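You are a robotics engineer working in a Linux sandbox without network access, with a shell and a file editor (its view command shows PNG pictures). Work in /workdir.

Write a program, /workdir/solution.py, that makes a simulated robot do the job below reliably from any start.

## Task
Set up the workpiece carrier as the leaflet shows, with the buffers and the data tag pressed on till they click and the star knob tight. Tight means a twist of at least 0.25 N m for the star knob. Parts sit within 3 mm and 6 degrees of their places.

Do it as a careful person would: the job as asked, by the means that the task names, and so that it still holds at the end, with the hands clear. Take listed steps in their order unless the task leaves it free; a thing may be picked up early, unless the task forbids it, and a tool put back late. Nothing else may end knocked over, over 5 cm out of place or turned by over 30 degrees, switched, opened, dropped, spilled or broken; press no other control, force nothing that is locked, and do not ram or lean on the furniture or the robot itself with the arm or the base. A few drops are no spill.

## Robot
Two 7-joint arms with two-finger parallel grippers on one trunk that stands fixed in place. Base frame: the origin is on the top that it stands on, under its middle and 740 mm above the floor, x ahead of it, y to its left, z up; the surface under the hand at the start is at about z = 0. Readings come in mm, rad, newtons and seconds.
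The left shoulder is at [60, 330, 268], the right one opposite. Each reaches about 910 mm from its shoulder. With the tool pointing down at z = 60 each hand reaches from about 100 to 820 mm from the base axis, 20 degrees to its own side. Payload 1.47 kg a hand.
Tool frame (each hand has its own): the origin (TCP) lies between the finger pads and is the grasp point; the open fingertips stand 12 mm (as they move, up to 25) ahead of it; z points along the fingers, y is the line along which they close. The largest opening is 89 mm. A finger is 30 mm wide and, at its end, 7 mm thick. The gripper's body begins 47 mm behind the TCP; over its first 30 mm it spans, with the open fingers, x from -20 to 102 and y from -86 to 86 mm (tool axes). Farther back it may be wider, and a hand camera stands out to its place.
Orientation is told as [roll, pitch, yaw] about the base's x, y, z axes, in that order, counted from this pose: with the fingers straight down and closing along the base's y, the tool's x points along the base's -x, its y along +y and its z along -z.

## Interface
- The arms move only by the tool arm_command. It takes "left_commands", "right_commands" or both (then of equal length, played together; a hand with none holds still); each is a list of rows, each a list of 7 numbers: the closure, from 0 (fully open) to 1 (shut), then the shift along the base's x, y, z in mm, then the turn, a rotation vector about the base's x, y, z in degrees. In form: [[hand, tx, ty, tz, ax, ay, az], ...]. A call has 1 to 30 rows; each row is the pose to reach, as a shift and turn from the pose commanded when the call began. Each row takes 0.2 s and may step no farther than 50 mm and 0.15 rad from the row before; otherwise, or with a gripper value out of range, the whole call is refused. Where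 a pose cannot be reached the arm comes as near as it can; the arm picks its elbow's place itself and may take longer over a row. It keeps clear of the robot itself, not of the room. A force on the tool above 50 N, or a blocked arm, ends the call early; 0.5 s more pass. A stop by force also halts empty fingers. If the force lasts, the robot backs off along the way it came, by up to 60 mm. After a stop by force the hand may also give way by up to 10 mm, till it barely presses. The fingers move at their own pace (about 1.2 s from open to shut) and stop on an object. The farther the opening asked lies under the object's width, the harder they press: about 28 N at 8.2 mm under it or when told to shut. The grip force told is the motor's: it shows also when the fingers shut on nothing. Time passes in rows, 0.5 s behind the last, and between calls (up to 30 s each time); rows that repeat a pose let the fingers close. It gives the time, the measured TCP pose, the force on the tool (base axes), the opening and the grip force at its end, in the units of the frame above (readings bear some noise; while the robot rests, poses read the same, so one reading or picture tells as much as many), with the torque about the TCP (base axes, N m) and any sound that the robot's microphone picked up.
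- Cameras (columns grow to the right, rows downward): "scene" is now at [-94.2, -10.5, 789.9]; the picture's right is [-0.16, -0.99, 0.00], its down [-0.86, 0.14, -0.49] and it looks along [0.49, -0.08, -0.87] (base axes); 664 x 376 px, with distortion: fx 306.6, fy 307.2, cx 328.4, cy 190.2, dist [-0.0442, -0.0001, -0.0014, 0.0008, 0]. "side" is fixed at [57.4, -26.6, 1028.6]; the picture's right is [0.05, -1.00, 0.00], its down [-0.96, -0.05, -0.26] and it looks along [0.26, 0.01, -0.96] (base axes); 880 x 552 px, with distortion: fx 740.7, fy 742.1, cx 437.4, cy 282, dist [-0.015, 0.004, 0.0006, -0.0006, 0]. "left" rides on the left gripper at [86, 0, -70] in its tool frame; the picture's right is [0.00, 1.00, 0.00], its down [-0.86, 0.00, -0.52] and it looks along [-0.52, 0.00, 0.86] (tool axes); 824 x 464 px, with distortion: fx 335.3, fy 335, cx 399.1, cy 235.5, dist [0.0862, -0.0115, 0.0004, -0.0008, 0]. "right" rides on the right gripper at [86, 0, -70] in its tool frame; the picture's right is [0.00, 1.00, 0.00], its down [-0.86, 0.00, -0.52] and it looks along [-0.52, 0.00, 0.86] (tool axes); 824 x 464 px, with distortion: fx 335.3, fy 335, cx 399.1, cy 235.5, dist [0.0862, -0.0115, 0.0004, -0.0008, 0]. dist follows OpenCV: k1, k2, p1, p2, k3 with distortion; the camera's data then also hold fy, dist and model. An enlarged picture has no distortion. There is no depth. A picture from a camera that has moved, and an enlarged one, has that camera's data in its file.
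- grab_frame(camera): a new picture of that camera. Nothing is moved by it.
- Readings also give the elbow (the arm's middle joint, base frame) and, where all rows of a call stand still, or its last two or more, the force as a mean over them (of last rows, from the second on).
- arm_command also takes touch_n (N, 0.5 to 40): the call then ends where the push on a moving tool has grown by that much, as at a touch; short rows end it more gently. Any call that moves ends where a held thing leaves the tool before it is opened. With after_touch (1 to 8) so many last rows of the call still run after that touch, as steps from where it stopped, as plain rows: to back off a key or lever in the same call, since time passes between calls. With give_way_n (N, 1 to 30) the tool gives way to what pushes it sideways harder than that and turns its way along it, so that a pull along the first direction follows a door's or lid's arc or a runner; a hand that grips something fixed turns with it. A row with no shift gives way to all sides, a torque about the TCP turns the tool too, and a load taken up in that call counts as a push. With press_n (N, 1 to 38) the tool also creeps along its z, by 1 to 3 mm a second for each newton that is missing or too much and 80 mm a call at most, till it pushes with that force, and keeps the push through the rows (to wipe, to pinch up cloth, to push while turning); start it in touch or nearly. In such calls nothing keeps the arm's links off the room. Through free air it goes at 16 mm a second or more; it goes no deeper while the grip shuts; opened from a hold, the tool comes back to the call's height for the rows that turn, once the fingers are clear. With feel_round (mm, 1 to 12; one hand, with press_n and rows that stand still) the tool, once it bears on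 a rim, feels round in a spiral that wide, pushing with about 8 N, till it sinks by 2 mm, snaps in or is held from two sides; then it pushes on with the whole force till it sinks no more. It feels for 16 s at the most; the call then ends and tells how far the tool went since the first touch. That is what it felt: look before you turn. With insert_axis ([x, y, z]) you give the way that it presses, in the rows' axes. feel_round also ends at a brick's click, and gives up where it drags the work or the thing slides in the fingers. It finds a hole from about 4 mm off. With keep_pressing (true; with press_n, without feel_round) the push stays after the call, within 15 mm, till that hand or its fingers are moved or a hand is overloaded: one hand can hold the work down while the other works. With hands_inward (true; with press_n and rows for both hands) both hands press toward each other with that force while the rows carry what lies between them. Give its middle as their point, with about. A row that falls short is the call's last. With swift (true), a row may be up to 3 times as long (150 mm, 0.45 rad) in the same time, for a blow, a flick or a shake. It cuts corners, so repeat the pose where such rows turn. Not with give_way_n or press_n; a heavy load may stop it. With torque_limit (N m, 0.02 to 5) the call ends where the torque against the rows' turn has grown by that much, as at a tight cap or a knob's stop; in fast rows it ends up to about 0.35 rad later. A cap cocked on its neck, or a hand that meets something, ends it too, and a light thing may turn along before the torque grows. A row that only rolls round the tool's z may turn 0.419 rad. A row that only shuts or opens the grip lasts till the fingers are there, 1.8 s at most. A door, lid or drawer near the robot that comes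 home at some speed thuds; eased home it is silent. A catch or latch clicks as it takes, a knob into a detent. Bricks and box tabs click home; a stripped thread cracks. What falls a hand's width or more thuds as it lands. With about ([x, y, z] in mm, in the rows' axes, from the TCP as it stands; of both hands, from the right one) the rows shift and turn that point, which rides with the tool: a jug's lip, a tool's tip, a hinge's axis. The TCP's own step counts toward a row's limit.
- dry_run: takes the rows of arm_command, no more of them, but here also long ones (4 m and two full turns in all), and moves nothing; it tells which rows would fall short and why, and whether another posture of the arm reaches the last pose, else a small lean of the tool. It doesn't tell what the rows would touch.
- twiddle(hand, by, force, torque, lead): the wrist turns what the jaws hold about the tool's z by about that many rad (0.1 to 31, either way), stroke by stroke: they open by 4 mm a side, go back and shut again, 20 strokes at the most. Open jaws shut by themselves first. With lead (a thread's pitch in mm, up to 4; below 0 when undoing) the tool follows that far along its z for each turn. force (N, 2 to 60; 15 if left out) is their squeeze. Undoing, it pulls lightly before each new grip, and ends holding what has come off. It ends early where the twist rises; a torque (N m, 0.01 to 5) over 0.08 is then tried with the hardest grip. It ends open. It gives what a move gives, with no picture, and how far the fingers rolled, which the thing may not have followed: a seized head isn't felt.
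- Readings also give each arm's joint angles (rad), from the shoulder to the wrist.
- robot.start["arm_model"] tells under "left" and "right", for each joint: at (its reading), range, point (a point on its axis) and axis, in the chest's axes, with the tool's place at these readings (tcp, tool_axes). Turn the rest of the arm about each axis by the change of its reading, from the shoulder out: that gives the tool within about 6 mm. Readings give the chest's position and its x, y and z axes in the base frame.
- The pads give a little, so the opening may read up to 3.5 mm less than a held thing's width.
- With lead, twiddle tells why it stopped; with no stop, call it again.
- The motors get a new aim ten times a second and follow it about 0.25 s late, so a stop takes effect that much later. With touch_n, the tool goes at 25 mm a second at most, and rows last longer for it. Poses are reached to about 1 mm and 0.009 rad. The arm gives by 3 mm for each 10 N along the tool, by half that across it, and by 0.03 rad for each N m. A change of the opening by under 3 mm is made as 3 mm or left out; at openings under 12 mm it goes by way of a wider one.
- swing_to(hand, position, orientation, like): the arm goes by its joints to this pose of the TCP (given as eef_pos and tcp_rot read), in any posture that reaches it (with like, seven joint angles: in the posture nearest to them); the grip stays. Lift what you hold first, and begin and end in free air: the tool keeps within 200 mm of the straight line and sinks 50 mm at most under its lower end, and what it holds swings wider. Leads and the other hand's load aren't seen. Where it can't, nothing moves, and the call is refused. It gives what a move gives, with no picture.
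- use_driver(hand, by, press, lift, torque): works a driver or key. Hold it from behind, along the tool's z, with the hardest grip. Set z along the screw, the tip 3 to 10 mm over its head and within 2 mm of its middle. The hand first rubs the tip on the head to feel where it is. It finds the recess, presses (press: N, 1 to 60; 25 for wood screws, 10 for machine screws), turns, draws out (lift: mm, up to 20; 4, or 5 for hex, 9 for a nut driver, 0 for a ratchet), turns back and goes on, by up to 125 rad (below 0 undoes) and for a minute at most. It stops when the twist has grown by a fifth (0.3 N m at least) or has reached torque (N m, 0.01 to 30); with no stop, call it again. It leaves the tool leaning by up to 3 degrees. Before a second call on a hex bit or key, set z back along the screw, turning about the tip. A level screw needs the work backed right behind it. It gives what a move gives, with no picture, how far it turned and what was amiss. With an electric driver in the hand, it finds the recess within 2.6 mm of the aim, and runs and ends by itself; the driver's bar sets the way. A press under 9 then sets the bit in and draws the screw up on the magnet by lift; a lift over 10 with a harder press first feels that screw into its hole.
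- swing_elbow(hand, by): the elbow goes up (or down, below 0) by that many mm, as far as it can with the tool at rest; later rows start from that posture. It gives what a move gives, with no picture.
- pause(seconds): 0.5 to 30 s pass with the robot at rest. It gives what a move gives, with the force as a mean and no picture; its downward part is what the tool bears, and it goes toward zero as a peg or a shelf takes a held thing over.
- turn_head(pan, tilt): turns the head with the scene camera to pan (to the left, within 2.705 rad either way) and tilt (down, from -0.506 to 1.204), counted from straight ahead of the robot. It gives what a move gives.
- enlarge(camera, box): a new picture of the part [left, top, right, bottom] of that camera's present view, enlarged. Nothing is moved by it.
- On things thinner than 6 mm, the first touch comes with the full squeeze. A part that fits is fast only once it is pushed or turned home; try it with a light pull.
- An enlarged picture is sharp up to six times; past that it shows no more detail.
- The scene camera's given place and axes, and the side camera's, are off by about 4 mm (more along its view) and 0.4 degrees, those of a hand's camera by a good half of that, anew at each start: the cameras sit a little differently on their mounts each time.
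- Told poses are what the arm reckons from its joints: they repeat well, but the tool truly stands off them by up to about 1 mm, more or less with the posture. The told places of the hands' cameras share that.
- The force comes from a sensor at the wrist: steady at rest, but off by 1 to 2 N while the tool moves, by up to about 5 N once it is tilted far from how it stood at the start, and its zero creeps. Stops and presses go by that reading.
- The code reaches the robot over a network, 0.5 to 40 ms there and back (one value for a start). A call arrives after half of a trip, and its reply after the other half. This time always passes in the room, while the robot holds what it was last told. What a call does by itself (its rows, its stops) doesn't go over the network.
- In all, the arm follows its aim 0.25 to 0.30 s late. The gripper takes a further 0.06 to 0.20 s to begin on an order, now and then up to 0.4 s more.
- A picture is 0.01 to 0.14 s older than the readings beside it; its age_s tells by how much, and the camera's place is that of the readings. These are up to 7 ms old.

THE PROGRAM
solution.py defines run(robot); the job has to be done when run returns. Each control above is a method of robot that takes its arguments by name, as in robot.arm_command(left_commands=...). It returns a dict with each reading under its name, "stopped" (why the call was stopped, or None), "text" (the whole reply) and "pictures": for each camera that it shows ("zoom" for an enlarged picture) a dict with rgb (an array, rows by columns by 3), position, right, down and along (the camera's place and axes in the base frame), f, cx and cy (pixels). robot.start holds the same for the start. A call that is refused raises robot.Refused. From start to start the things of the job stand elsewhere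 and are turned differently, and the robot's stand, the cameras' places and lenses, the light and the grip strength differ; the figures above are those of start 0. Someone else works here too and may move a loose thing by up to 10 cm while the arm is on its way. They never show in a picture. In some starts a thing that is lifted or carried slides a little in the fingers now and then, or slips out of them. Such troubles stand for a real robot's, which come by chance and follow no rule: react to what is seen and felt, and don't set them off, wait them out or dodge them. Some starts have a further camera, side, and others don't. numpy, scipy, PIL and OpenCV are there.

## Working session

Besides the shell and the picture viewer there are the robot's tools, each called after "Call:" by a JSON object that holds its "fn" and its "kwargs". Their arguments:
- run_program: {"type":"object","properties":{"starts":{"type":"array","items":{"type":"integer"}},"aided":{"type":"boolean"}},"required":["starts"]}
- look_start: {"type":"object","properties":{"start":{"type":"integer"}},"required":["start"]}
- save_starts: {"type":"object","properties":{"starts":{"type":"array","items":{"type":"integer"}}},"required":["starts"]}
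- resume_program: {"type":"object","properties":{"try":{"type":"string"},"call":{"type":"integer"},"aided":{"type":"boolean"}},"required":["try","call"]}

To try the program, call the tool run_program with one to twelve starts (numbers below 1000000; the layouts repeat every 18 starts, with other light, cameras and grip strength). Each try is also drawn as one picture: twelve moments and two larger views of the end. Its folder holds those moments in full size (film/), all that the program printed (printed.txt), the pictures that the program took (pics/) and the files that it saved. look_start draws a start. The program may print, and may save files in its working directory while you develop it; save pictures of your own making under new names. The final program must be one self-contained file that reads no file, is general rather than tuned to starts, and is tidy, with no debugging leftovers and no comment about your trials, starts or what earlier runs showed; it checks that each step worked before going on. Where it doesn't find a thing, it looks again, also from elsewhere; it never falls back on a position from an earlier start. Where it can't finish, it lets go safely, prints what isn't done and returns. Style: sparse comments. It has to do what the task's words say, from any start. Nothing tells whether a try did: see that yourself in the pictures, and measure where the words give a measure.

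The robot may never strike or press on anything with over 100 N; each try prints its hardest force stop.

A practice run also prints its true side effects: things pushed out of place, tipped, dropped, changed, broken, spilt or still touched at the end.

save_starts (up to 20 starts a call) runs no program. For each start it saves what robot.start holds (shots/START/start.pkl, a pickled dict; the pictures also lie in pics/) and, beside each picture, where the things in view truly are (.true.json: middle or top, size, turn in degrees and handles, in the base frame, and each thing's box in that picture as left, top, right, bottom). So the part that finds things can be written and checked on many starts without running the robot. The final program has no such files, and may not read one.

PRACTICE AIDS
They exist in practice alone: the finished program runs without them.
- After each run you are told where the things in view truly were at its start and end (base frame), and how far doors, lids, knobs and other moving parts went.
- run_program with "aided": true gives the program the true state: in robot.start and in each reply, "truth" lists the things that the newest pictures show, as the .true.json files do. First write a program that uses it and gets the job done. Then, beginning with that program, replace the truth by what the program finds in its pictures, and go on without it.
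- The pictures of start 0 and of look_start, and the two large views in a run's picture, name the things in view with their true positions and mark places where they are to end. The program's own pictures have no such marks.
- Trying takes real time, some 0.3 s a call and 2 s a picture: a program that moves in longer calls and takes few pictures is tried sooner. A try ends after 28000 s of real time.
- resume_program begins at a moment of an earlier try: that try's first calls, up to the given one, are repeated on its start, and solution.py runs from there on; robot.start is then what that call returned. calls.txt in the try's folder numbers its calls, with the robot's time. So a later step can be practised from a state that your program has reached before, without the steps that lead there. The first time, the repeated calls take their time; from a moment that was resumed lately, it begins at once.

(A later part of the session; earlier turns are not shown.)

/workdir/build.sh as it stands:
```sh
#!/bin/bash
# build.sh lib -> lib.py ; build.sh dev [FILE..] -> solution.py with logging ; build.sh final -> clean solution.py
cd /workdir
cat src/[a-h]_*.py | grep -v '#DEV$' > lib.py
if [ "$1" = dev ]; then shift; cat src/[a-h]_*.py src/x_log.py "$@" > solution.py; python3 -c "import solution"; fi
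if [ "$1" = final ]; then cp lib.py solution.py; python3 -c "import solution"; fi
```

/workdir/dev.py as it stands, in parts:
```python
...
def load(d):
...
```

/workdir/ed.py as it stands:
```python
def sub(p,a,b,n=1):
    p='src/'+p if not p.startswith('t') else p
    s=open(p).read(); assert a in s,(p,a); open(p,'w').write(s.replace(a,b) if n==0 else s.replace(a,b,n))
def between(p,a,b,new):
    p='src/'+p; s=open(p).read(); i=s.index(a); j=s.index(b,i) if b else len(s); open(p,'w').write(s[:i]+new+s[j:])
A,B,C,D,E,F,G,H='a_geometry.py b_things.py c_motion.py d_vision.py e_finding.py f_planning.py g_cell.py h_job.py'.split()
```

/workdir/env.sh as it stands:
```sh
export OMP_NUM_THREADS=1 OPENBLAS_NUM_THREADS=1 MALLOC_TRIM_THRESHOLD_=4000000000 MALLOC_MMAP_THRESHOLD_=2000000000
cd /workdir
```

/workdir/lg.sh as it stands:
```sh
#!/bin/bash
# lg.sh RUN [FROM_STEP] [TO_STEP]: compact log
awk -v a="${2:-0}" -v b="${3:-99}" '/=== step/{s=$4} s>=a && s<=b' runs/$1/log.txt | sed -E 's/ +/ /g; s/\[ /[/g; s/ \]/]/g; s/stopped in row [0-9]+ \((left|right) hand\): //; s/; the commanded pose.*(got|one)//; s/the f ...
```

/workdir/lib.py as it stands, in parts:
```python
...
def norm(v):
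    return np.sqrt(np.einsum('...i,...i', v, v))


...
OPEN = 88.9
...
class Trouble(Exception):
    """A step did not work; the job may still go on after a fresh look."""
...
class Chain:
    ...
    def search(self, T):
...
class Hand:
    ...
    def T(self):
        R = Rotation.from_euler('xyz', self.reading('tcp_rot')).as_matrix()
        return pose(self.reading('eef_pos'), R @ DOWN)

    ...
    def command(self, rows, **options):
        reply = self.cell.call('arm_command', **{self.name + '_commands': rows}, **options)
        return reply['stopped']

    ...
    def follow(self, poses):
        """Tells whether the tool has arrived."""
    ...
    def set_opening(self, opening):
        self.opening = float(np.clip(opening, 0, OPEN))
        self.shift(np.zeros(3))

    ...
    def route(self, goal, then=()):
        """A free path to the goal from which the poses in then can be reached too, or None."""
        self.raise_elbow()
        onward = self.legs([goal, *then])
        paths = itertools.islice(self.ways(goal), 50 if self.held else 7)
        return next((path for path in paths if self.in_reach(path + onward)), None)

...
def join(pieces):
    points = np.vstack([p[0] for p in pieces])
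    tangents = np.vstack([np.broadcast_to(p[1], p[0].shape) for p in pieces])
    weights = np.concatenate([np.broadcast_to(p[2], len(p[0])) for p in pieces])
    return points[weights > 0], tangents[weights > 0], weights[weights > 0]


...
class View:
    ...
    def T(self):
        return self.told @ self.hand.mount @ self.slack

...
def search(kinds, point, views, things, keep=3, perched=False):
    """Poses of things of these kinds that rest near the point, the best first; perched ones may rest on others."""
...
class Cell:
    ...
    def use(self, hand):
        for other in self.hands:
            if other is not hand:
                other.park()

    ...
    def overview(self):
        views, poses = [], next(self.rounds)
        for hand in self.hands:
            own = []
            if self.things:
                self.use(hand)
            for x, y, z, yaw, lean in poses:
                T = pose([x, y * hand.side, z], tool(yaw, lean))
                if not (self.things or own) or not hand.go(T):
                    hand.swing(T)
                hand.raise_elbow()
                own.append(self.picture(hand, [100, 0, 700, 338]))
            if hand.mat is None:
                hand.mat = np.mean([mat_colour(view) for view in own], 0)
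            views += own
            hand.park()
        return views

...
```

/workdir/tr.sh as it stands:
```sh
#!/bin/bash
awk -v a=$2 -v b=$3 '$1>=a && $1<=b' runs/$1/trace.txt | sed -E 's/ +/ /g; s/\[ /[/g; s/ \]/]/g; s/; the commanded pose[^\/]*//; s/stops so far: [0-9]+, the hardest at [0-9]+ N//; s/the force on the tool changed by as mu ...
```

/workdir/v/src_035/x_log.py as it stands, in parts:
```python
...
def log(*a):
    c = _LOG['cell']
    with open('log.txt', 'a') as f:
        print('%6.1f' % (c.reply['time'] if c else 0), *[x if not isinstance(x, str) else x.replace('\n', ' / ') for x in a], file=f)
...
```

```bash
cd /workdir; W=200 ./lg.sh 035_start167 | head -8; W=200 ./tr.sh 035_start167 0 40; head -20 runs/035_start167/calls.txt | tr '\n' ';'; for s in 154 159; do echo "## $s"; W=180 ./lg.sh 035_start$s | grep -B6 -A2 "TROUBLE the" | cut -c1-260 | head -40; done
```

```text
 2.5 === step 0 buffer
 13.9 elbow left [37. 454. 538.] [-23. 388. 548.] [16. 435. 543.]
 14.7 TROUBLE swing_to was refused: it found no way there; nothing moved
 68.6 elbow left [-164. 274. 456.] [-11. 432. 539.] [-52. 400. 535.]
 77.9 elbow left [-104. 364. 514.] [-64. 257. 529.] [-94. 321. 523.]
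 83.3 elbow right [-149. -243. 461.] [48. -360. 564.] [-2. -338. 559.]
 92.1 elbow right [-103. -346. 517.] [-65. -256. 528.] [-93. -313. 523.]
 92.1 things nest 326,-205,38 t0 s55; carrier 247,69,10 t0 s83; board B 261,-210,11 t0 s54; board A 262,327,5 t0 s56; leaflet 428,146,132 t0 s0; knob 218,225,16 t31 s70; tag 219,417,19 t6 s120; bush 2
 1.3 l 3 {} [399.5 497.7 380.4] F [-0.4 0.1 -0.2] gap 88.8 q [-0.9 -0.3 0.3 1.9 0.1 1.5 2.6] 
 2.5 r 3 {} [386.2 63.6 379.1] F [-0.1 0. -0.3] gap 88.8 q [0.8 0.1 0.1 1.4 -0. 1.6 -2.3] 
 5.9 swing_t l 0 {} [335.1 290.1 380.2] F [-0.1 0.1 0.3] gap 88.8 q [0.2 -0.9 0. 2.4 -0.1 1.3 0.2] 
 10.8 l 21 {} [274.8 173.6 387.3] F [-0.1 0.3 -0.1] gap 88.8 q [1. -0.7 -0.2 2.1 -0.1 1.7 -1.6] 
 12.8 l 7 {} [261.2 142.8 389.] F [9.6 20. -2.8] gap 86.8 q [1.2 -0.6 -0.4 2.1 -0. 1.8 -2.2] 
 13.9 swing_e l 0 {'by': 10.342929803937977} [260.7 142.7 389.] F [8.8 19.3 -2.4] gap 86.8 q [1. -0.6 -0.3 2.1 0. 1.8 -2.3] 
 14.7 l 1 {} [249.7 127.6 391.2] F [0.8 0.1 0.] gap 88.8 q [1.1 -0.5 -0.2 2. 0. 1.8 -2.3] 
 17.8 swing_t l 0 {} [344.6 399.7 385.] F [-0.1 -0.2 -0.2] gap 88.8 q [-0.4 -1. 0. 2.5 0.2 1.3 -0.4] 
 22.8 l 21 {} [303.8 204.9 388.8] F [0. 0. -0.3] gap 88.8 q [0.5 -0.7 0. 2.2 -0. 1.6 -1.9] 
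 24.8 l 7 {} [296.4 146. 388.8] F [14.2 9.3 -2.5] gap 88.0 q [0.7 -0.5 -0.1 2. 0. 1.7 -2.4] 
 25.6 l 1 {} [293.2 143.1 389.7] F [21.7 13.9 -3.] gap 87.6 q [0.7 -0.5 -0.1 2. 0. 1.7 -2.4] 
 26.5 swing_t l 0 {} [296. 144.3 388.5] F [14.1 7.5 -2.] gap 88.4 q [0.7 -0.5 -0. 2. 0.1 1.7 -2.5] 
 31.5 l 21 {} [293.1 384.8 353.8] F [-0.2 -0.4 0.2] gap 88.8 q [-0.2 -0.7 -0. 2.3 -0. 1.7 -0.7] 
 33.8 l 8 {} [300.1 469.9 339.5] F [-0.6 -0.4 0.1] gap 88.8 q [-0.6 -0.7 0. 2.3 0. 1.5 -0.] 
 36.7 swing_t r 0 {} [345. -399.9 385.4] F [-1.4 0. 0.] gap 88.8 q [-0.3 -1. 0. 2.5 0.2 1.2 -0.4] 
1 1.3 s arm_command;2 2.5 s arm_command;3 5.9 s swing_to;4 5.9 s enlarge;5 6.0 s dry_run;6 10.8 s arm_command;7 12.8 s arm_command;8 13.9 s swing_elbow;9 13.9 s dry_run;10 14.7 s arm_command;11 17.8 s swing_to;12 17.8 s enlarge;13 18.0 s dry_run;14 22.8 s arm_command;15 24.8 s arm_command;16 24.8 s dry_run;17 25.6 s arm_command;18 26.5 s swing_to;19 26.5 s enlarge;20 26.7 s dry_run;## 154
 273.4 inspect buffer [391.22 177.73 17.69] [30, 31] [('buffer', 27, 155), ('buffer', 27, 155), ('buffer', 153, 139), ('buffer', 153, 139)] [390.31 177.11 18.7]
 273.4 plan left 2.45 b -20 w 38 10 final [-0.18 -0.2 -0.96] [349. 106. 47.] [-0.13 -0.32 -0.94]
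 278.1 elbow left [-108. 286. 510.] [4. 396. 553.] [-30. 368. 549.]
 283.0 pregrasp 32 0.89 274 [0.33 -0.46 0.88]
 287.3 down [-0.29 0.07 -0.01] False [390.34 177.05 18.87] 27
 289.2 shut 35.6 38 [0.4 0.4 -0.2]
 293.1 TROUBLE the held thing left the tool
 301.3 elbow left [-148. 446. 446.] [-137. 262. 480.] [-152. 317. 476.]
 330.9 things leaflet 441,35,132 t0 s0; nest 334,-234,39 t0 s87; carrier 295,6,10 t0 s89; board B 269,-233,11 t0 s83; board A 268,269,5 t0 s68; knob 240,153,16 t55 s116; tag 248,31
--
 642.6 set down [-0.3 -0.04 0.32] True [-0.1 -0.2 -0.2]
 648.6 inspect bush [428.38 -404.13 11.55] [64, 65] [('bush', 1, 115), ('bush', 1, 113), ('bush', 1, 112), ('bush', 21, 26)] [429.14 -402.98 11.17]
 648.6 plan right 2.71 b 0 w 27.6 10 final [-0. 0. -1.] [291. 44. 47.] [0. 0. -1.]
 655.6 pregrasp 66 0.84 236 [-0.57 0.4 0.5]
 659.9 down [0.07 -0.36 -0.13] False [428.97 -403.06 11.19] 0
 661.0 shut 27.1 27.6 [-0.5 -0.3 -0.5]
 662.5 TROUBLE the bush did not come along
 670.5 elbow right [10. -169. 513.] [-65. -258. 528.] [-25. -202. 523.]
 674.6 elbow left [-137. 332. 491.] [-74. 441. 510.] [-103. 403. 506.]
## 159
 254.2 === step 3 buffer
 260.3 inspect buffer [494.03 224.44 17.39] [31, 32] [('buffer', 25, 153), ('buffer', 25, 152), ('buffer', 24, 148), ('buffer', 155, 130)] [493.62 224.58 16.93]
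 260.3 plan left 2.51 b -20 w 38 10 final [-0.14 -0.17 -0.98] [309. 121. 47.] [-0.16 -0.3 -0.94]
 269.5 pregrasp 33 0.88 275 [-0.56 -0.03 0.3]
 273.9 down [0.36 -0.31 0.18] False [493.52 224.23 16.45] 25
 275.8 shut 35.2 38 [0.4 -0.1 0.8]
 279.7 TROUBLE the held thing left the tool
 287.9 elbow left [-150. 436. 451.] [-138. 262. 480.] [-152. 322. 477.]
 305.0 elbow right [-156. -368. 469.] [-138. -262. 480.] [-153. -327. 476.]
--
 537.2 === step 6 bush
 542.6 inspect bush [507.03 -311.36 13.41] [60, 61] [('bush', 90, 111), ('bush', 90, 110), ('bush', 74, 41), ('tag', 93, 9)] [506.33 -311.61 13.56]
 542.6 plan right 13.21 b 60 w 27.6 10 [-0.5 -0.04 -0.87] [488. -568. 28.] [0.41 0.71 -0.57]
 569.7 pregrasp 62 0.85 237 [1.34 -0.11 0.41]
 574.0 down [0.05 -0.58 -0.26] False [506.28 -311.59 13.34] 90
 575.9 shut 27.2 27.6 [0. -0.3 0.2]
 579.8 TROUBLE the held thing left the tool
 588.2 elbow left [-151. 268. 469.] [-74. 442. 509.] [-117. 381. 502.]
 603.6 elbow right [-138. -329. 490.] [-73. -442. 510.] [-105. -399. 506.]
--
 616.5 things leaflet 542,25,132 t0 s0; nest 434,-235,38 t0 s93; carrier 296,9,10 t0 s85; board B 370,-235,11 t0 s93; board A 370,270,5 t0 s64; knob 430,341,26 t7 s86; bush 512,-37
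 650.9 inspect bush [512.36 -371.46 12.35] [67, 68] [('bush', 70, 96), ('bush', 70, 95), ('bush', 70, 94), ('bush', 62, 10)] [512.48 -371.62 12.45]
 650.9 plan right 10.08 b 50 w 27.6 10 [-0.34 -0.06 -0.94] [493. -561. 31.] [0.38 0.66 -0.64]
 663.4 pregrasp 69 0.81 218 [0.83 0.17 1.35]
 667.7 down [0.01 -0.4 0.21] False [512.41 -371.64 12.52] 70
 669.0 shut 28.0 27.6 [0.2 -0.1 0.4]
 670.5 TROUBLE the bush did not come along
 676.4 elbow right [-107. -363. 513.] [-65. -257. 528.] [-87. -305. 526.]
 709.0 things leaflet 542,25,132 t0 s0; nest 435,-235,37 t0 s93; carrier 296,10,9 t0 s85; board B 369,-235,11 t0 s93; board A 370,271,5 t0 s64; knob 434,342,24 t26 s80; bush 511,-3
--
 979.3 seat nest 0.84 [0.24 0.26 0.57] 0.0
 979.3 === step 10 washer
 987.8 inspect washer [538.64 -64.25 18.54] [99, 100] [('washer', 65, 16), ('washer', 72, 11), ('washer', 62, 9), ('washer', 62, 9)] [536.99 -67.09 17.52]
 996.3 elbow right [-111. -394. 503.] [-64. -257. 529.] [-90. -308. 525.]
 996.3 inspect washer [536.99 -67.09 17.52] [99, 100] [('washer', 69, 20), ('washer', 69, 20), ('washer', 68, 17), ('washer', 69, 16)] [539.8 -69.58 11.93]
 996.3 inspect washer [539.8 -69.58 11.93] [99, 100] [('washer', 65, 15), ('thin pin', 90, 13), ('washer', 61, 13), ('washer', 63, 13)] [536.81 -75.8 17.64]
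 996.3 TROUBLE the washer is not where it was seen
1035.0 things leaflet 542,25,132 t0 s0; carrier 296,10,9 t0 s79; board B 369,-234,11 t0 s95; board A 370,271,5 t0 s63; knob 430,343,27 t5 s111; washer 414,171,14 t42 s59
1056.9 inspect washer [414.26 171.58 14.05] [105, 106] [('washer', 41, 74), ('washer', 41, 74), ('washer', 41, 74), ('washer', 41, 14)] [414.61 170.74 14.59]
```

```bash
cd /workdir && . ./env.sh && cat > scan.py <<'E'
import sys,glob,re,numpy as np
for run in sys.argv[1:]:
  for f in sorted(glob.glob('runs/%s_*/trace.txt'%run)):
    for l in open(f):
        m=re.search(r'\} \[([^\]]*)\] F \[([^\]]*)\]',l)
        if not m: continue
        p=np.array(m.group(1).split(),float); F=np.array(m.group(2).split(),float)
        guarded='touch_n' in l or 'press_n' in l or 'twiddle' in l
        if np.linalg.norm(F)>7 and (not guarded or p[2]>125) or (re.search(r"touch_n': 15\}",l) and 'stopped' in l and p[2]>95):
            print(f.split('/')[1][-8:], re.sub(' +',' ',l.strip())[:170])
E
python3 scan.py 029 030 033 035 | head -60; python3 - <<'E'
import glob,pickle,numpy as np
L=[];R=[]
for f in glob.glob('/workdir/runs/0[23]*/state00.pkl'):
    s=pickle.load(open(f,'rb'))['start']; L.append(s['left_eef_pos']); R.append(s['right_eef_pos'])
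L=np.array(L);R=np.array(R)
print(len(L),L.min(0),L.max(0),R.min(0),R.max(0),np.linalg.norm(L-R,axis=1).min(),(L-R)[:,1].min())
print(np.sort(R[:,1])[-12:],np.sort(L[:,1])[:12])
E
```

```text
start110 1011.1 arm_com l 9 {'touch_n': 15} [341.4 -19.7 112.3] F [-0.7 -0.4 0.3] gap 40.7 q [ 0.8 0.1 0.1 2.3 0. 0.7 -0.5] stopped in row 8 (left hand): the force on the tool cha
start119 848.0 arm_com r 8 {'touch_n': 15} [222.9 -38.8 111.4] F [-0.1 -0.1 0.7] gap 40.8 q [ 0.6 -0.3 0.5 2.7 0.2 0.7 -2.6] stopped in row 7 (right hand): the force on the tool c
start139 667.7 arm_com l 8 {'touch_n': 15} [249.9 -33.7 113.3] F [-1.4 0.6 -0.6] gap 40.9 q [ 0.5 -0. 0.6 2.4 0. 0.7 0.7] stopped in row 7 (left hand): the force on the tool chang
start152 126.8 arm_com l 14 {} [254.8 40.1 100.4] F [-8.5 11.7 38.6] gap 35.6 q [ 0.6 -0.2 0.4 2.7 0.1 0.6 -0.5]
start155 807.4 arm_com r 9 {'touch_n': 15} [224.2 -36.9 113. ] F [-0.4 0.1 0.5] gap 40.7 q [ 0.5 -0.3 0.6 2.7 0.2 0.7 -2.6] stopped in row 7 (right hand): the force on the tool ch
start157 918.4 arm_com r 8 {'touch_n': 15} [250.9 -32.8 114. ] F [-0.6 -0.5 1.3] gap 40.8 q [ 0.3 -0.3 0.7 2.6 0.2 0.7 -2.2] stopped in row 5 (right hand): the force on the tool c
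start146 611.2 arm_com l 8 {'touch_n': 15} [339.2 -18.4 110.8] F [-0.8 0.8 0.4] gap 40.8 q [ 0.6 0.1 0.3 2.3 -0. 0.7 -1. ] stopped in row 8 (left hand): the force on the tool chan
start151 590.8 arm_com l 8 {'touch_n': 15} [270.1 -45.7 111.6] F [-0.3 0.6 1.2] gap 40.9 q [ 0.4 0. 0.6 2.4 -0.1 0.7 0.5] stopped in row 8 (left hand): the force on the tool chang
start161 687.8 arm_com l 8 {'touch_n': 15} [282.1 16. 112.2] F [-1.9 0.6 2.2] gap 40.8 q [ 0.6 -0.1 0.4 2.5 0.1 0.7 0.3] stopped in row 6 (left hand): the force on the tool change
start167 12.8 arm_com l 7 {} [261.2 142.8 389. ] F [ 9.6 20. -2.8] gap 86.8 q [ 1.2 -0.6 -0.4 2.1 -0. 1.8 -2.2]
start167 13.9 swing_e l 0 {'by': 10.342929803937977} [260.7 142.7 389. ] F [ 8.8 19.3 -2.4] gap 86.8 q [ 1. -0.6 -0.3 2.1 0. 1.8 -2.3]
start167 24.8 arm_com l 7 {} [296.4 146. 388.8] F [14.2 9.3 -2.5] gap 88.0 q [ 0.7 -0.5 -0.1 2. 0. 1.7 -2.4]
start167 25.6 arm_com l 1 {} [293.2 143.1 389.7] F [21.7 13.9 -3. ] gap 87.6 q [ 0.7 -0.5 -0.1 2. 0. 1.7 -2.4]
start167 26.5 swing_t l 0 {} [296. 144.3 388.5] F [14.1 7.5 -2. ] gap 88.4 q [ 0.7 -0.5 -0. 2. 0.1 1.7 -2.5]
start170 949.6 arm_com r 8 {'touch_n': 15} [352.6 16.3 111.4] F [ 0.2 -1.1 0.9] gap 40.8 q [ 0. 0.2 0.8 2.3 -0.2 0.8 -2.3] stopped in row 7 (right hand): the force on the tool cha
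start173 1194.7 arm_com r 8 {'touch_n': 15} [224.2 -36.3 113.9] F [ 0. -1.6 -0.6] gap 40.7 q [ 0.4 -0.3 0.6 2.7 0.3 0.8 -2.7] stopped in row 6 (right hand): the force on the tool 
start178 766.7 arm_com l 8 {'touch_n': 15} [221.6 14.5 110.5] F [0. 0. 0.8] gap 40.8 q [ 0.6 -0.2 0.5 2.6 0.1 0.7 1.3] stopped in row 7 (left hand): the force on the tool changed 
73 [267.8  95.5 243. ] [534.1 672.4 353.8] [ 359.7 -203.2  245.9] [569.8  63.4 353.2] 281.4561599965437 231.4
[-9.5 -6.2 -5.1  7.4 21.6 30.1 33.  38.4 41.8 48.6 57.7 63.4] [ 95.5 162.1 179.7 181.8 192.1 201.7 213.5 213.6 215.1 220.1 225.2 226. ]
```

```bash
cd /workdir && . ./env.sh && python3 - <<'E'
from ed import *
sub(G,'''            own = []
            if self.things:
                self.use(hand)
            for x, y, z''','''            own = []
            self.use(hand)
            for x, y, z''')
import glob,collections,re
c=collections.Counter(); n=0
for f in sorted(glob.glob('runs/0[123]*_start*/log.txt')):
    if int(f[5:8])<17: continue
    n+=1; kind=None
    for l in open(f):
        if '=== step' in l: kind=' '.join(l.split()[4:])
        if 'TROUBLE' in l:
            if 'left the tool' in l or 'slipped' in l or 'come along' in l: c[kind]+=1
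            if kind=='nest': print(f,l.strip()[:120])
print(n,c)
E
```

```text
91 Counter({'bush': 14, 'buffer': 9, 'thin pin': 5, 'knob': 4, 'tag': 4, 'thick pin': 3, 'washer': 1})
```

```bash
cd /workdir && . ./env.sh && cat > v/x_nestdrop.py <<'E'

STEPS = STEPS[:10]
PATIENCE = 5
_carry, _dropped = carry, []
def carry(hand, goal, then):
    if hand.held.kind == 'nest' and not _dropped:
        _dropped.append(1)
        path = hand.route(goal, then)
        share = 0.4 + 0.6 * (hand.cell.robot.start['left_eef_pos'][0] * 0.731 % 1)
        k = min(range(len(path)), key=lambda k: abs(norm(path[k][:2, 3] - goal[:2, 3]) - (1 - share) * norm(path[0][:2, 3] - goal[:2, 3])))
        hand.follow(path[:k + 1])
        log('DROP', round(share, 2), hand.T[:3, 3], goal[:3, 3])
        hand.command([[1 - 70 / OPEN, 0, 0, 0, 0, 0, 0]])
        hand.set_opening(39)
        raise Trouble('test drop')
    return _carry(hand, goal, then)
E
./build.sh dev v/x_nestdrop.py
```

```text
(no output)
```

Call:
{"fn": "run_program", "kwargs": {"starts": [144,145,146,151,153,156,161,167]}}

```text
start 144: the program ran to its end; ended at 902 s after 505 calls; force stops 0; side effects: none; picture: runs/036_start144/film.png
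truly, at the start (base frame, mm): carrier plate middle [361.0, -41.0, 39.0], turned -159.0 degrees; brass bush middle [365.0, -225.0, 22.0], turned -90.0 degrees; thin locating pin middle [247.0, -249.0, 27.0], turned -136.0 degrees; brass bush middle [365.0, -345.0, 22.0], turned -90.0 degrees; thick locating pin middle [266.0, -128.0, 11.0], turned 1.0 degrees; nest plate middle [435.0, -285.0, 38.0], turned -90.0 degrees; thick washer middle [310.0, 220.0, 16.0], turned -90.0 degrees; corner buffer middle [369.0, 301.0, 22.0], turned -126.0 degrees; corner buffer middle [445.0, 110.0, 17.0], turned 106.0 degrees; corner buffer middle [295.0, 313.0, 22.0], turned 112.0 degrees; corner buffer middle [259.0, 112.0, 17.0], turned -34.0 degrees; star knob middle [461.0, 177.0, 26.0], turned -86.0 degrees; data tag middle [368.0, 130.0, 19.0], turned -127.0 degrees; buffer board middle [370.0, 220.0, 9.0], turned -90.0 degrees; leaflet middle [617.0, -94.0, 133.0], turned -89.0 degrees; pin board middle [370.0, -285.0, 15.0], turned -90.0 degrees
truly, at the end (base frame, mm): carrier plate middle [362.0, -42.0, 39.0], turned -159.0 degrees; brass bush middle [328.0, -54.0, 18.0], turned -71.0 degrees; thin locating pin middle [395.0, -30.0, 37.0], turned 127.0 degrees; brass bush middle [396.0, -29.0, 18.0], turned -72.0 degrees; thick locating pin middle [328.0, -55.0, 37.0], turned 123.0 degrees; nest plate middle [375.0, -80.0, 49.0], turned -150.0 degrees; thick washer middle [310.0, 220.0, 16.0], turned -90.0 degrees; corner buffer middle [463.0, -72.0, 30.0], turned -130.0 degrees; corner buffer middle [418.0, 48.0, 30.0], turned 98.0 degrees; corner buffer middle [306.0, -131.0, 30.0], turned 34.0 degrees; corner buffer middle [261.0, -12.0, 30.0], turned -29.0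 degrees; star knob middle [461.0, 177.0, 26.0], turned -86.0 degrees; data tag middle [342.0, 12.0, 27.0], turned -113.0 degrees; orange wiper middle [352.0, 507.0, 19.0], its own corners [[253.0, 486.0, 26.0], [265.0, 563.0, 1.0], [451.0, 606.0, 1.0], [323.0, 463.0, 10.0]], 28% lying open; pin board middle [370.0, -286.0, 15.0], turned -90.0 degrees; blue t-shirt middle [571.0, 526.0, 46.0], its own corners (two of the hem, then the upper outer ends) [[473.0, 569.0, 2.0], [505.0, 551.0, 1.0], [474.0, 486.0, 31.0], [475.0, 501.0, 4.0]], the middle of its top edge [630.0, 505.0, 79.0], 13% lying open
test drop; looking again
the nest cannot be grasped; looking again
the nest cannot be grasped; looking again
the nest cannot be grasped; looking again
the nest cannot be grasped; looking again
the nest cannot be grasped; looking again
not done: nest

start 145: the program ran to its end; ended at 751 s after 452 calls; force stops 0; side effects: none; picture: runs/036_start145/film.png
truly, at the start (base frame, mm): carrier plate middle [328.0, -94.0, 39.0], turned 3.0 degrees; brass bush middle [200.0, -442.0, 12.0], turned 135.0 degrees; thin locating pin middle [249.0, -225.0, 27.0], turned -118.0 degrees; brass bush middle [327.0, -421.0, 22.0], turned -92.0 degrees; thick locating pin middle [271.0, -388.0, 32.0], turned -92.0 degrees; nest plate middle [399.0, -363.0, 38.0], turned -92.0 degrees; thick washer middle [288.0, 64.0, 14.0], turned -108.0 degrees; corner buffer middle [382.0, 221.0, 22.0], turned 97.0 degrees; corner buffer middle [400.0, 93.0, 22.0], turned 145.0 degrees; corner buffer middle [320.0, 187.0, 22.0], turned 162.0 degrees; corner buffer middle [306.0, 261.0, 22.0], turned -143.0 degrees; star knob middle [441.0, 210.0, 14.0], turned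 23.0 degrees; data tag middle [267.0, 179.0, 19.0], turned -85.0 degrees; leaflet middle [569.0, -82.0, 133.0], turned -88.0 degrees; buffer board middle [323.0, 169.0, 9.0], turned -83.0 degrees; pin board middle [334.0, -361.0, 15.0], turned -92.0 degrees
truly, at the end (base frame, mm): carrier plate middle [328.0, -95.0, 39.0], turned 3.0 degrees; brass bush middle [364.0, -93.0, 18.0], turned 139.0 degrees; thin locating pin middle [293.0, -97.0, 37.0], turned 3.0 degrees; brass bush middle [293.0, -97.0, 18.0], turned -42.0 degrees; thick locating pin middle [364.0, -93.0, 37.0], turned 9.0 degrees; nest plate middle [329.0, -95.0, 49.0], turned 3.0 degrees; thick washer middle [288.0, 64.0, 14.0], turned -108.0 degrees; corner buffer middle [241.0, -35.0, 30.0], turned 54.0 degrees; corner buffer middle [415.0, -155.0, 30.0], turned 152.0 degrees; corner buffer middle [409.0, -27.0, 30.0], turned 151.0 degrees; corner buffer middle [248.0, -163.0, 30.0], turned 154.0 degrees; star knob middle [441.0, 210.0, 14.0], turned 23.0 degrees; data tag middle [331.0, -152.0, 27.0], turned -23.0 degrees; orange wiper middle [302.0, 457.0, 19.0], its own corners [[203.0, 436.0, 26.0], [215.0, 513.0, 1.0], [401.0, 556.0, 1.0], [273.0, 413.0, 10.0]], 28% lying open; pin board middle [334.0, -364.0, 15.0], turned -92.0 degrees; blue t-shirt middle [521.0, 476.0, 46.0], its own corners (two of the hem, then the upper outer ends) [[423.0, 519.0, 2.0], [455.0, 501.0, 1.0], [424.0, 436.0, 31.0], [425.0, 451.0, 4.0]], the middle of its top edge [580.0, 455.0, 79.0], 13% lying open
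test drop; looking again
the fingers met something beside the nest; looking again

start 146: the program ran to its end; ended at 875 s after 482 calls; force stops 0; side effects: none; picture: runs/036_start146/film.png
truly, at the start (base frame, mm): carrier plate middle [340.0, -18.0, 39.0], turned 161.0 degrees; brass bush middle [308.0, -399.0, 12.0], turned 81.0 degrees; thin locating pin middle [198.0, -316.0, 27.0], turned 140.0 degrees; brass bush middle [445.0, -313.0, 12.0], turned -7.0 degrees; thick locating pin middle [309.0, -173.0, 27.0], turned -99.0 degrees; nest plate middle [385.0, -285.0, 38.0], turned -90.0 degrees; thick washer middle [275.0, 258.0, 16.0], turned -98.0 degrees; corner buffer middle [419.0, 328.0, 22.0], turned 99.0 degrees; corner buffer middle [441.0, 161.0, 19.0], turned -109.0 degrees; corner buffer middle [341.0, 295.0, 22.0], turned 82.0 degrees; corner buffer middle [328.0, 174.0, 22.0], turned -52.0 degrees; star knob middle [260.0, 175.0, 26.0], turned 174.0 degrees; data tag middle [283.0, 318.0, 19.0], turned 82.0 degrees; leaflet middle [577.0, -39.0, 133.0], turned -91.0 degrees; buffer board middle [335.0, 250.0, 9.0], turned -98.0 degrees; orange wiper middle [302.0, 507.0, 19.0], its own corners [[203.0, 486.0, 26.0], [215.0, 563.0, 1.0], [401.0, 606.0, 1.0], [273.0, 463.0, 10.0]], 28% lying open
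truly, at the end (base frame, mm): carrier plate middle [340.0, -18.0, 39.0], turned 161.0 degrees; brass bush middle [375.0, -30.0, 18.0], turned -156.0 degrees; thin locating pin middle [375.0, -29.0, 37.0], turned -67.0 degrees; brass bush middle [306.0, -6.0, 18.0], turned 104.0 degrees; thick locating pin middle [306.0, -6.0, 37.0], turned -72.0 degrees; nest plate middle [338.0, -55.0, 41.0], turned 161.0 degrees; thick washer middle [275.0, 259.0, 16.0], turned -98.0 degrees; corner buffer middle [399.0, -106.0, 30.0], turned 42.0 degrees; corner buffer middle [281.0, 70.0, 30.0], turned -177.0 degrees; corner buffer middle [440.0, 15.0, 30.0], turned 112.0 degrees; corner buffer middle [240.0, -51.0, 30.0], turned -84.0 degrees; star knob middle [260.0, 175.0, 26.0], turned 174.0 degrees; data tag middle [359.0, 36.0, 27.0], turned 113.0 degrees; orange wiper middle [302.0, 507.0, 19.0], its own corners [[203.0, 486.0, 26.0], [215.0, 563.0, 1.0], [401.0, 606.0, 1.0], [273.0, 463.0, 10.0]], 28% lying open; blue t-shirt middle [521.0, 526.0, 46.0], its own corners (two of the hem, then the upper outer ends) [[423.0, 569.0, 2.0], [455.0, 551.0, 1.0], [424.0, 486.0, 31.0], [425.0, 501.0, 4.0]], the middle of its top edge [580.0, 505.0, 79.0], 13% lying open; pin board middle [320.0, -285.0, 15.0], turned -90.0 degrees
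test drop; looking again
the nest is not where it was seen; looking again
the nest cannot be grasped; looking again
the nest cannot be grasped; looking again
the nest cannot be grasped; looking again
the nest cannot be grasped; looking again
not done: nest

start 151: the program ran to its end; ended at 620 s after 392 calls; force stops 0; side effects: none; picture: runs/036_start151/film.png
truly, at the start (base frame, mm): carrier plate middle [270.0, -44.0, 39.0], turned -23.0 degrees; brass bush middle [326.0, -222.0, 22.0], turned -87.0 degrees; thin locating pin middle [199.0, -376.0, 27.0], turned -138.0 degrees; brass bush middle [331.0, -342.0, 22.0], turned -87.0 degrees; thick locating pin middle [195.0, -233.0, 27.0], turned 172.0 degrees; nest plate middle [398.0, -279.0, 38.0], turned -87.0 degrees; thick washer middle [365.0, 320.0, 13.0], turned 28.0 degrees; corner buffer middle [394.0, 112.0, 17.0], turned 26.0 degrees; corner buffer middle [428.0, 241.0, 22.0], turned 141.0 degrees; corner buffer middle [330.0, 240.0, 22.0], turned -149.0 degrees; corner buffer middle [320.0, 175.0, 22.0], turned 90.0 degrees; star knob middle [232.0, 165.0, 26.0], turned 0.0 degrees; data tag middle [245.0, 289.0, 19.0], turned -53.0 degrees; leaflet middle [575.0, -35.0, 133.0], turned -87.0 degrees; buffer board middle [320.0, 220.0, 9.0], turned -90.0 degrees; orange wiper middle [302.0, 507.0, 19.0], its own corners [[203.0, 486.0, 26.0], [215.0, 563.0, 1.0], [401.0, 606.0, 1.0], [273.0, 463.0, 10.0]], 28% lying open
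truly, at the end (base frame, mm): carrier plate middle [271.0, -44.0, 39.0], turned -23.0 degrees; brass bush middle [304.0, -58.0, 18.0], turned -53.0 degrees; thin locating pin middle [238.0, -30.0, 37.0], turned -156.0 degrees; brass bush middle [238.0, -30.0, 18.0], turned -68.0 degrees; thick locating pin middle [304.0, -57.0, 37.0], turned -152.0 degrees; nest plate middle [271.0, -43.0, 49.0], turned -23.0 degrees; thick washer middle [366.0, 320.0, 13.0], turned 28.0 degrees; corner buffer middle [323.0, -136.0, 30.0], turned 29.0 degrees; corner buffer middle [168.0, -70.0, 30.0], turned 86.0 degrees; corner buffer middle [218.0, 48.0, 30.0], turned 171.0 degrees; corner buffer middle [373.0, -18.0, 30.0], turned 72.0 degrees; star knob middle [232.0, 165.0, 26.0], turned 0.0 degrees; data tag middle [249.0, -96.0, 27.0], turned 10.0 degrees; orange wiper middle [302.0, 507.0, 19.0], its own corners [[203.0, 486.0, 26.0], [215.0, 563.0, 1.0], [401.0, 606.0, 1.0], [273.0, 463.0, 10.0]], 28% lying open; blue t-shirt middle [521.0, 526.0, 46.0], its own corners (two of the hem, then the upper outer ends) [[423.0, 569.0, 2.0], [455.0, 551.0, 1.0], [424.0, 486.0, 31.0], [425.0, 501.0, 4.0]], the middle of its top edge [580.0, 505.0, 79.0], 13% lying open; pin board middle [333.0, -283.0, 15.0], turned -87.0 degrees
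test drop; looking again

start 153: the program ran to its end; ended at 1018 s after 567 calls; force stops 0; side effects: none; picture: runs/036_start153/film.png
truly, at the start (base frame, mm): carrier plate middle [262.0, -34.0, 39.0], turned 64.0 degrees; brass bush middle [326.0, -234.0, 22.0], turned -81.0 degrees; thin locating pin middle [165.0, -299.0, 11.0], turned 99.0 degrees; brass bush middle [345.0, -353.0, 22.0], turned -81.0 degrees; thick locating pin middle [366.0, -449.0, 11.0], turned 10.0 degrees; nest plate middle [405.0, -282.0, 38.0], turned -81.0 degrees; thick washer middle [262.0, 254.0, 16.0], turned -91.0 degrees; corner buffer middle [388.0, 296.0, 22.0], turned 89.0 degrees; corner buffer middle [417.0, 225.0, 22.0], turned -67.0 degrees; corner buffer middle [332.0, 160.0, 22.0], turned -81.0 degrees; corner buffer middle [350.0, 233.0, 22.0], turned 29.0 degrees; star knob middle [266.0, 170.0, 26.0], turned 70.0 degrees; data tag middle [263.0, 314.0, 19.0], turned 89.0 degrees; leaflet middle [585.0, -30.0, 133.0], turned -90.0 degrees; buffer board middle [322.0, 253.0, 9.0], turned -91.0 degrees; blue t-shirt middle [522.0, 526.0, 46.0], its own corners (two of the hem, then the upper outer ends) [[423.0, 569.0, 2.0], [455.0, 550.0, 1.0], [425.0, 486.0, 31.0], [425.0, 501.0, 4.0]], the middle of its top edge [580.0, 504.0, 79.0], 13% lying open
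truly, at the end (base frame, mm): carrier plate middle [263.0, -35.0, 39.0], turned 64.0 degrees; brass bush middle [279.0, -3.0, 18.0], turned -40.0 degrees; thin locating pin middle [248.0, -67.0, 37.0], turned 156.0 degrees; brass bush middle [248.0, -67.0, 18.0], turned -29.0 degrees; thick locating pin middle [279.0, -2.0, 37.0], turned 102.0 degrees; nest plate middle [264.0, -34.0, 49.0], turned 64.0 degrees; thick washer middle [262.0, 254.0, 16.0], turned -91.0 degrees; corner buffer middle [357.0, 13.0, 30.0], turned 59.0 degrees; corner buffer middle [284.0, -138.0, 30.0], turned -131.0 degrees; corner buffer middle [241.0, 68.0, 30.0], turned -99.0 degrees; corner buffer middle [169.0, -83.0, 30.0], turned -110.0 degrees; star knob middle [266.0, 170.0, 26.0], turned 70.0 degrees; data tag middle [314.0, -60.0, 27.0], turned 112.0 degrees; orange wiper middle [302.0, 507.0, 19.0], its own corners [[203.0, 486.0, 26.0], [215.0, 563.0, 1.0], [401.0, 606.0, 1.0], [273.0, 462.0, 10.0]], 28% lying open; pin board middle [341.0, -292.0, 15.0], turned -81.0 degrees; blue t-shirt middle [522.0, 526.0, 46.0], its own corners (two of the hem, then the upper outer ends) [[423.0, 569.0, 2.0], [455.0, 550.0, 1.0], [425.0, 486.0, 31.0], [425.0, 501.0, 4.0]], the middle of its top edge [580.0, 504.0, 79.0], 13% lying open
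the buffer is not in its seat; looking again
test drop; looking again
the nest is not where it was seen; looking again
the nest is not where it was seen; looking again
the nest is not where it was seen; looking again

start 156: the program ran to its end; ended at 939 s after 508 calls; force stops 0; side effects: none; picture: runs/036_start156/film.png
truly, at the start (base frame, mm): carrier plate middle [289.0, 23.0, 39.0], turned -91.0 degrees; brass bush middle [278.0, -178.0, 22.0], turned -89.0 degrees; thin locating pin middle [222.0, -209.0, 32.0], turned -89.0 degrees; brass bush middle [280.0, -298.0, 22.0], turned -89.0 degrees; thick locating pin middle [197.0, -104.0, 11.0], turned 176.0 degrees; nest plate middle [349.0, -237.0, 38.0], turned -89.0 degrees; thick washer middle [224.0, 155.0, 4.0], turned -87.0 degrees; corner buffer middle [367.0, 357.0, 22.0], turned 125.0 degrees; corner buffer middle [347.0, 176.0, 22.0], turned 125.0 degrees; corner buffer middle [358.0, 290.0, 22.0], turned 63.0 degrees; corner buffer middle [270.0, 225.0, 22.0], turned 90.0 degrees; star knob middle [172.0, 219.0, 26.0], turned 167.0 degrees; data tag middle [266.0, 283.0, 19.0], turned -155.0 degrees; leaflet middle [520.0, 65.0, 133.0], turned -90.0 degrees; buffer board middle [270.0, 270.0, 9.0], turned -90.0 degrees; pin board middle [284.0, -238.0, 15.0], turned -89.0 degrees
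truly, at the end (base frame, mm): carrier plate middle [290.0, 23.0, 39.0], turned -92.0 degrees; brass bush middle [288.0, -13.0, 18.0], turned -76.0 degrees; thin locating pin middle [292.0, 59.0, 37.0], turned -149.0 degrees; brass bush middle [291.0, 59.0, 18.0], turned -4.0 degrees; thick locating pin middle [288.0, -12.0, 37.0], turned -105.0 degrees; nest plate middle [314.0, -37.0, 38.0], turned -110.0 degrees; thick washer middle [224.0, 155.0, 4.0], turned -87.0 degrees; corner buffer middle [229.0, 109.0, 30.0], turned 60.0 degrees; corner buffer middle [357.0, 105.0, 30.0], turned 108.0 degrees; corner buffer middle [224.0, -59.0, 30.0], turned -65.0 degrees; corner buffer middle [351.0, -63.0, 30.0], turned 68.0 degrees; star knob middle [172.0, 219.0, 26.0], turned 167.0 degrees; data tag middle [233.0, 25.0, 27.0], turned -103.0 degrees; orange wiper middle [252.0, 557.0, 19.0], its own corners [[153.0, 536.0, 26.0], [165.0, 613.0, 1.0], [351.0, 656.0, 1.0], [223.0, 513.0, 10.0]], 28% lying open; blue t-shirt middle [471.0, 576.0, 46.0], its own corners (two of the hem, then the upper outer ends) [[373.0, 619.0, 2.0], [405.0, 601.0, 1.0], [374.0, 536.0, 31.0], [375.0, 551.0, 4.0]], the middle of its top edge [530.0, 555.0, 79.0], 13% lying open; buffer board middle [270.0, 270.0, 9.0], turned -90.0 degrees
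test drop; looking again
the nest cannot be grasped; looking again
the nest cannot be grasped; looking again
the nest cannot be grasped; looking again
the nest cannot be grasped; looking again
the nest cannot be grasped; looking again
not done: nest

start 161: the program ran to its end; ended at 919 s after 505 calls; force stops 0; side effects: none; picture: runs/036_start161/film.png
truly, at the start (base frame, mm): carrier plate middle [282.0, 16.0, 39.0], turned -92.0 degrees; brass bush middle [442.0, -128.0, 12.0], turned 171.0 degrees; thin locating pin middle [258.0, -205.0, 32.0], turned -90.0 degrees; brass bush middle [315.0, -295.0, 22.0], turned -90.0 degrees; thick locating pin middle [198.0, -307.0, 27.0], turned -68.0 degrees; nest plate middle [385.0, -235.0, 38.0], turned -90.0 degrees; thick washer middle [338.0, 304.0, 16.0], turned -154.0 degrees; corner buffer middle [379.0, 373.0, 19.0], turned 50.0 degrees; corner buffer middle [385.0, 225.0, 22.0], turned 90.0 degrees; corner buffer middle [404.0, 291.0, 22.0], turned -160.0 degrees; corner buffer middle [329.0, 163.0, 17.0], turned 111.0 degrees; star knob middle [260.0, 210.0, 26.0], turned 90.0 degrees; data tag middle [286.0, 361.0, 19.0], turned -163.0 degrees; leaflet middle [579.0, 40.0, 133.0], turned -90.0 degrees; blue t-shirt middle [522.0, 576.0, 46.0], its own corners (two of the hem, then the upper outer ends) [[423.0, 619.0, 2.0], [455.0, 600.0, 1.0], [425.0, 536.0, 31.0], [425.0, 551.0, 4.0]], the middle of its top edge [580.0, 554.0, 79.0], 13% lying open; orange wiper middle [302.0, 557.0, 19.0], its own corners [[203.0, 536.0, 26.0], [215.0, 613.0, 1.0], [401.0, 656.0, 1.0], [273.0, 512.0, 10.0]], 28% lying open
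truly, at the end (base frame, mm): carrier plate middle [283.0, 16.0, 39.0], turned -92.0 degrees; brass bush middle [281.0, -21.0, 18.0], turned 39.0 degrees; thin locating pin middle [284.0, 52.0, 37.0], turned -84.0 degrees; brass bush middle [284.0, 52.0, 18.0], turned -31.0 degrees; thick locating pin middle [281.0, -20.0, 37.0], turned 106.0 degrees; nest plate middle [318.0, -4.0, 41.0], turned -94.0 degrees; thick washer middle [338.0, 304.0, 16.0], turned -154.0 degrees; corner buffer middle [216.0, -66.0, 30.0], turned 0.0 degrees; corner buffer middle [344.0, -70.0, 30.0], turned 58.0 degrees; corner buffer middle [349.0, 98.0, 30.0], turned 120.0 degrees; corner buffer middle [221.0, 102.0, 30.0], turned 158.0 degrees; star knob middle [260.0, 210.0, 26.0], turned 90.0 degrees; data tag middle [226.0, 17.0, 27.0], turned -133.0 degrees; orange wiper middle [302.0, 557.0, 19.0], its own corners [[203.0, 536.0, 26.0], [215.0, 613.0, 1.0], [401.0, 656.0, 1.0], [273.0, 512.0, 10.0]], 28% lying open; blue t-shirt middle [522.0, 576.0, 46.0], its own corners (two of the hem, then the upper outer ends) [[423.0, 619.0, 2.0], [455.0, 600.0, 1.0], [425.0, 536.0, 31.0], [425.0, 551.0, 4.0]], the middle of its top edge [580.0, 554.0, 79.0], 13% lying open; buffer board middle [320.0, 270.0, 9.0], turned -90.0 degrees
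test drop; looking again
the nest is not where it was seen; looking again
the nest is not where it was seen; looking again
the nest cannot be grasped; looking again
the nest cannot be grasped; looking again
the nest cannot be grasped; looking again
not done: nest

start 167: the program ran to its end; ended at 756 s after 430 calls; force stops 0; side effects: none; picture: runs/036_start167/film.png
truly, at the start (base frame, mm): carrier plate middle [247.0, 69.0, 39.0], turned -89.0 degrees; brass bush middle [161.0, -103.0, 12.0], turned 85.0 degrees; thin locating pin middle [197.0, -185.0, 32.0], turned -86.0 degrees; brass bush middle [259.0, -271.0, 22.0], turned -86.0 degrees; thick locating pin middle [221.0, -64.0, 27.0], turned 125.0 degrees; nest plate middle [325.0, -206.0, 38.0], turned -86.0 degrees; thick washer middle [203.0, 332.0, 16.0], turned -95.0 degrees; corner buffer middle [356.0, 388.0, 22.0], turned -45.0 degrees; corner buffer middle [287.0, 253.0, 22.0], turned 53.0 degrees; corner buffer middle [267.0, 371.0, 22.0], turned 85.0 degrees; corner buffer middle [379.0, 239.0, 17.0], turned 3.0 degrees; star knob middle [218.0, 221.0, 14.0], turned -20.0 degrees; data tag middle [220.0, 417.0, 19.0], turned 58.0 degrees; leaflet middle [524.0, 143.0, 133.0], turned -91.0 degrees; blue t-shirt middle [471.0, 626.0, 46.0], its own corners (two of the hem, then the upper outer ends) [[372.0, 669.0, 2.0], [405.0, 651.0, 1.0], [374.0, 586.0, 31.0], [375.0, 601.0, 4.0]], the middle of its top edge [530.0, 605.0, 79.0], 13% lying open; orange wiper middle [252.0, 607.0, 19.0], its own corners [[153.0, 586.0, 26.0], [165.0, 663.0, 1.0], [351.0, 706.0, 1.0], [223.0, 563.0, 10.0]], 28% lying open
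truly, at the end (base frame, mm): carrier plate middle [247.0, 69.0, 39.0], turned -89.0 degrees; brass bush middle [247.0, 105.0, 18.0], turned 78.0 degrees; thin locating pin middle [247.0, 105.0, 37.0], turned -162.0 degrees; brass bush middle [247.0, 33.0, 18.0], turned -161.0 degrees; thick locating pin middle [247.0, 33.0, 37.0], turned 128.0 degrees; nest plate middle [247.0, 69.0, 49.0], turned -89.0 degrees; thick washer middle [203.0, 332.0, 16.0], turned -95.0 degrees; corner buffer middle [310.0, 153.0, 30.0], turned -90.0 degrees; corner buffer middle [182.0, 152.0, 30.0], turned 7.0 degrees; corner buffer middle [312.0, -15.0, 30.0], turned -90.0 degrees; corner buffer middle [184.0, -16.0, 30.0], turned 89.0 degrees; star knob middle [218.0, 221.0, 14.0], turned -20.0 degrees; data tag middle [190.0, 68.0, 27.0], turned -17.0 degrees; orange wiper middle [252.0, 607.0, 19.0], its own corners [[153.0, 586.0, 26.0], [165.0, 663.0, 1.0], [351.0, 706.0, 1.0], [223.0, 563.0, 10.0]], 28% lying open; buffer board middle [263.0, 327.0, 9.0], turned -95.0 degrees; blue t-shirt middle [471.0, 626.0, 46.0], its own corners (two of the hem, then the upper outer ends) [[372.0, 669.0, 2.0], [405.0, 651.0, 1.0], [374.0, 586.0, 31.0], [375.0, 601.0, 4.0]], the middle of its top edge [530.0, 605.0, 79.0], 13% lying open
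the bush did not come along; looking again
test drop; looking again
```

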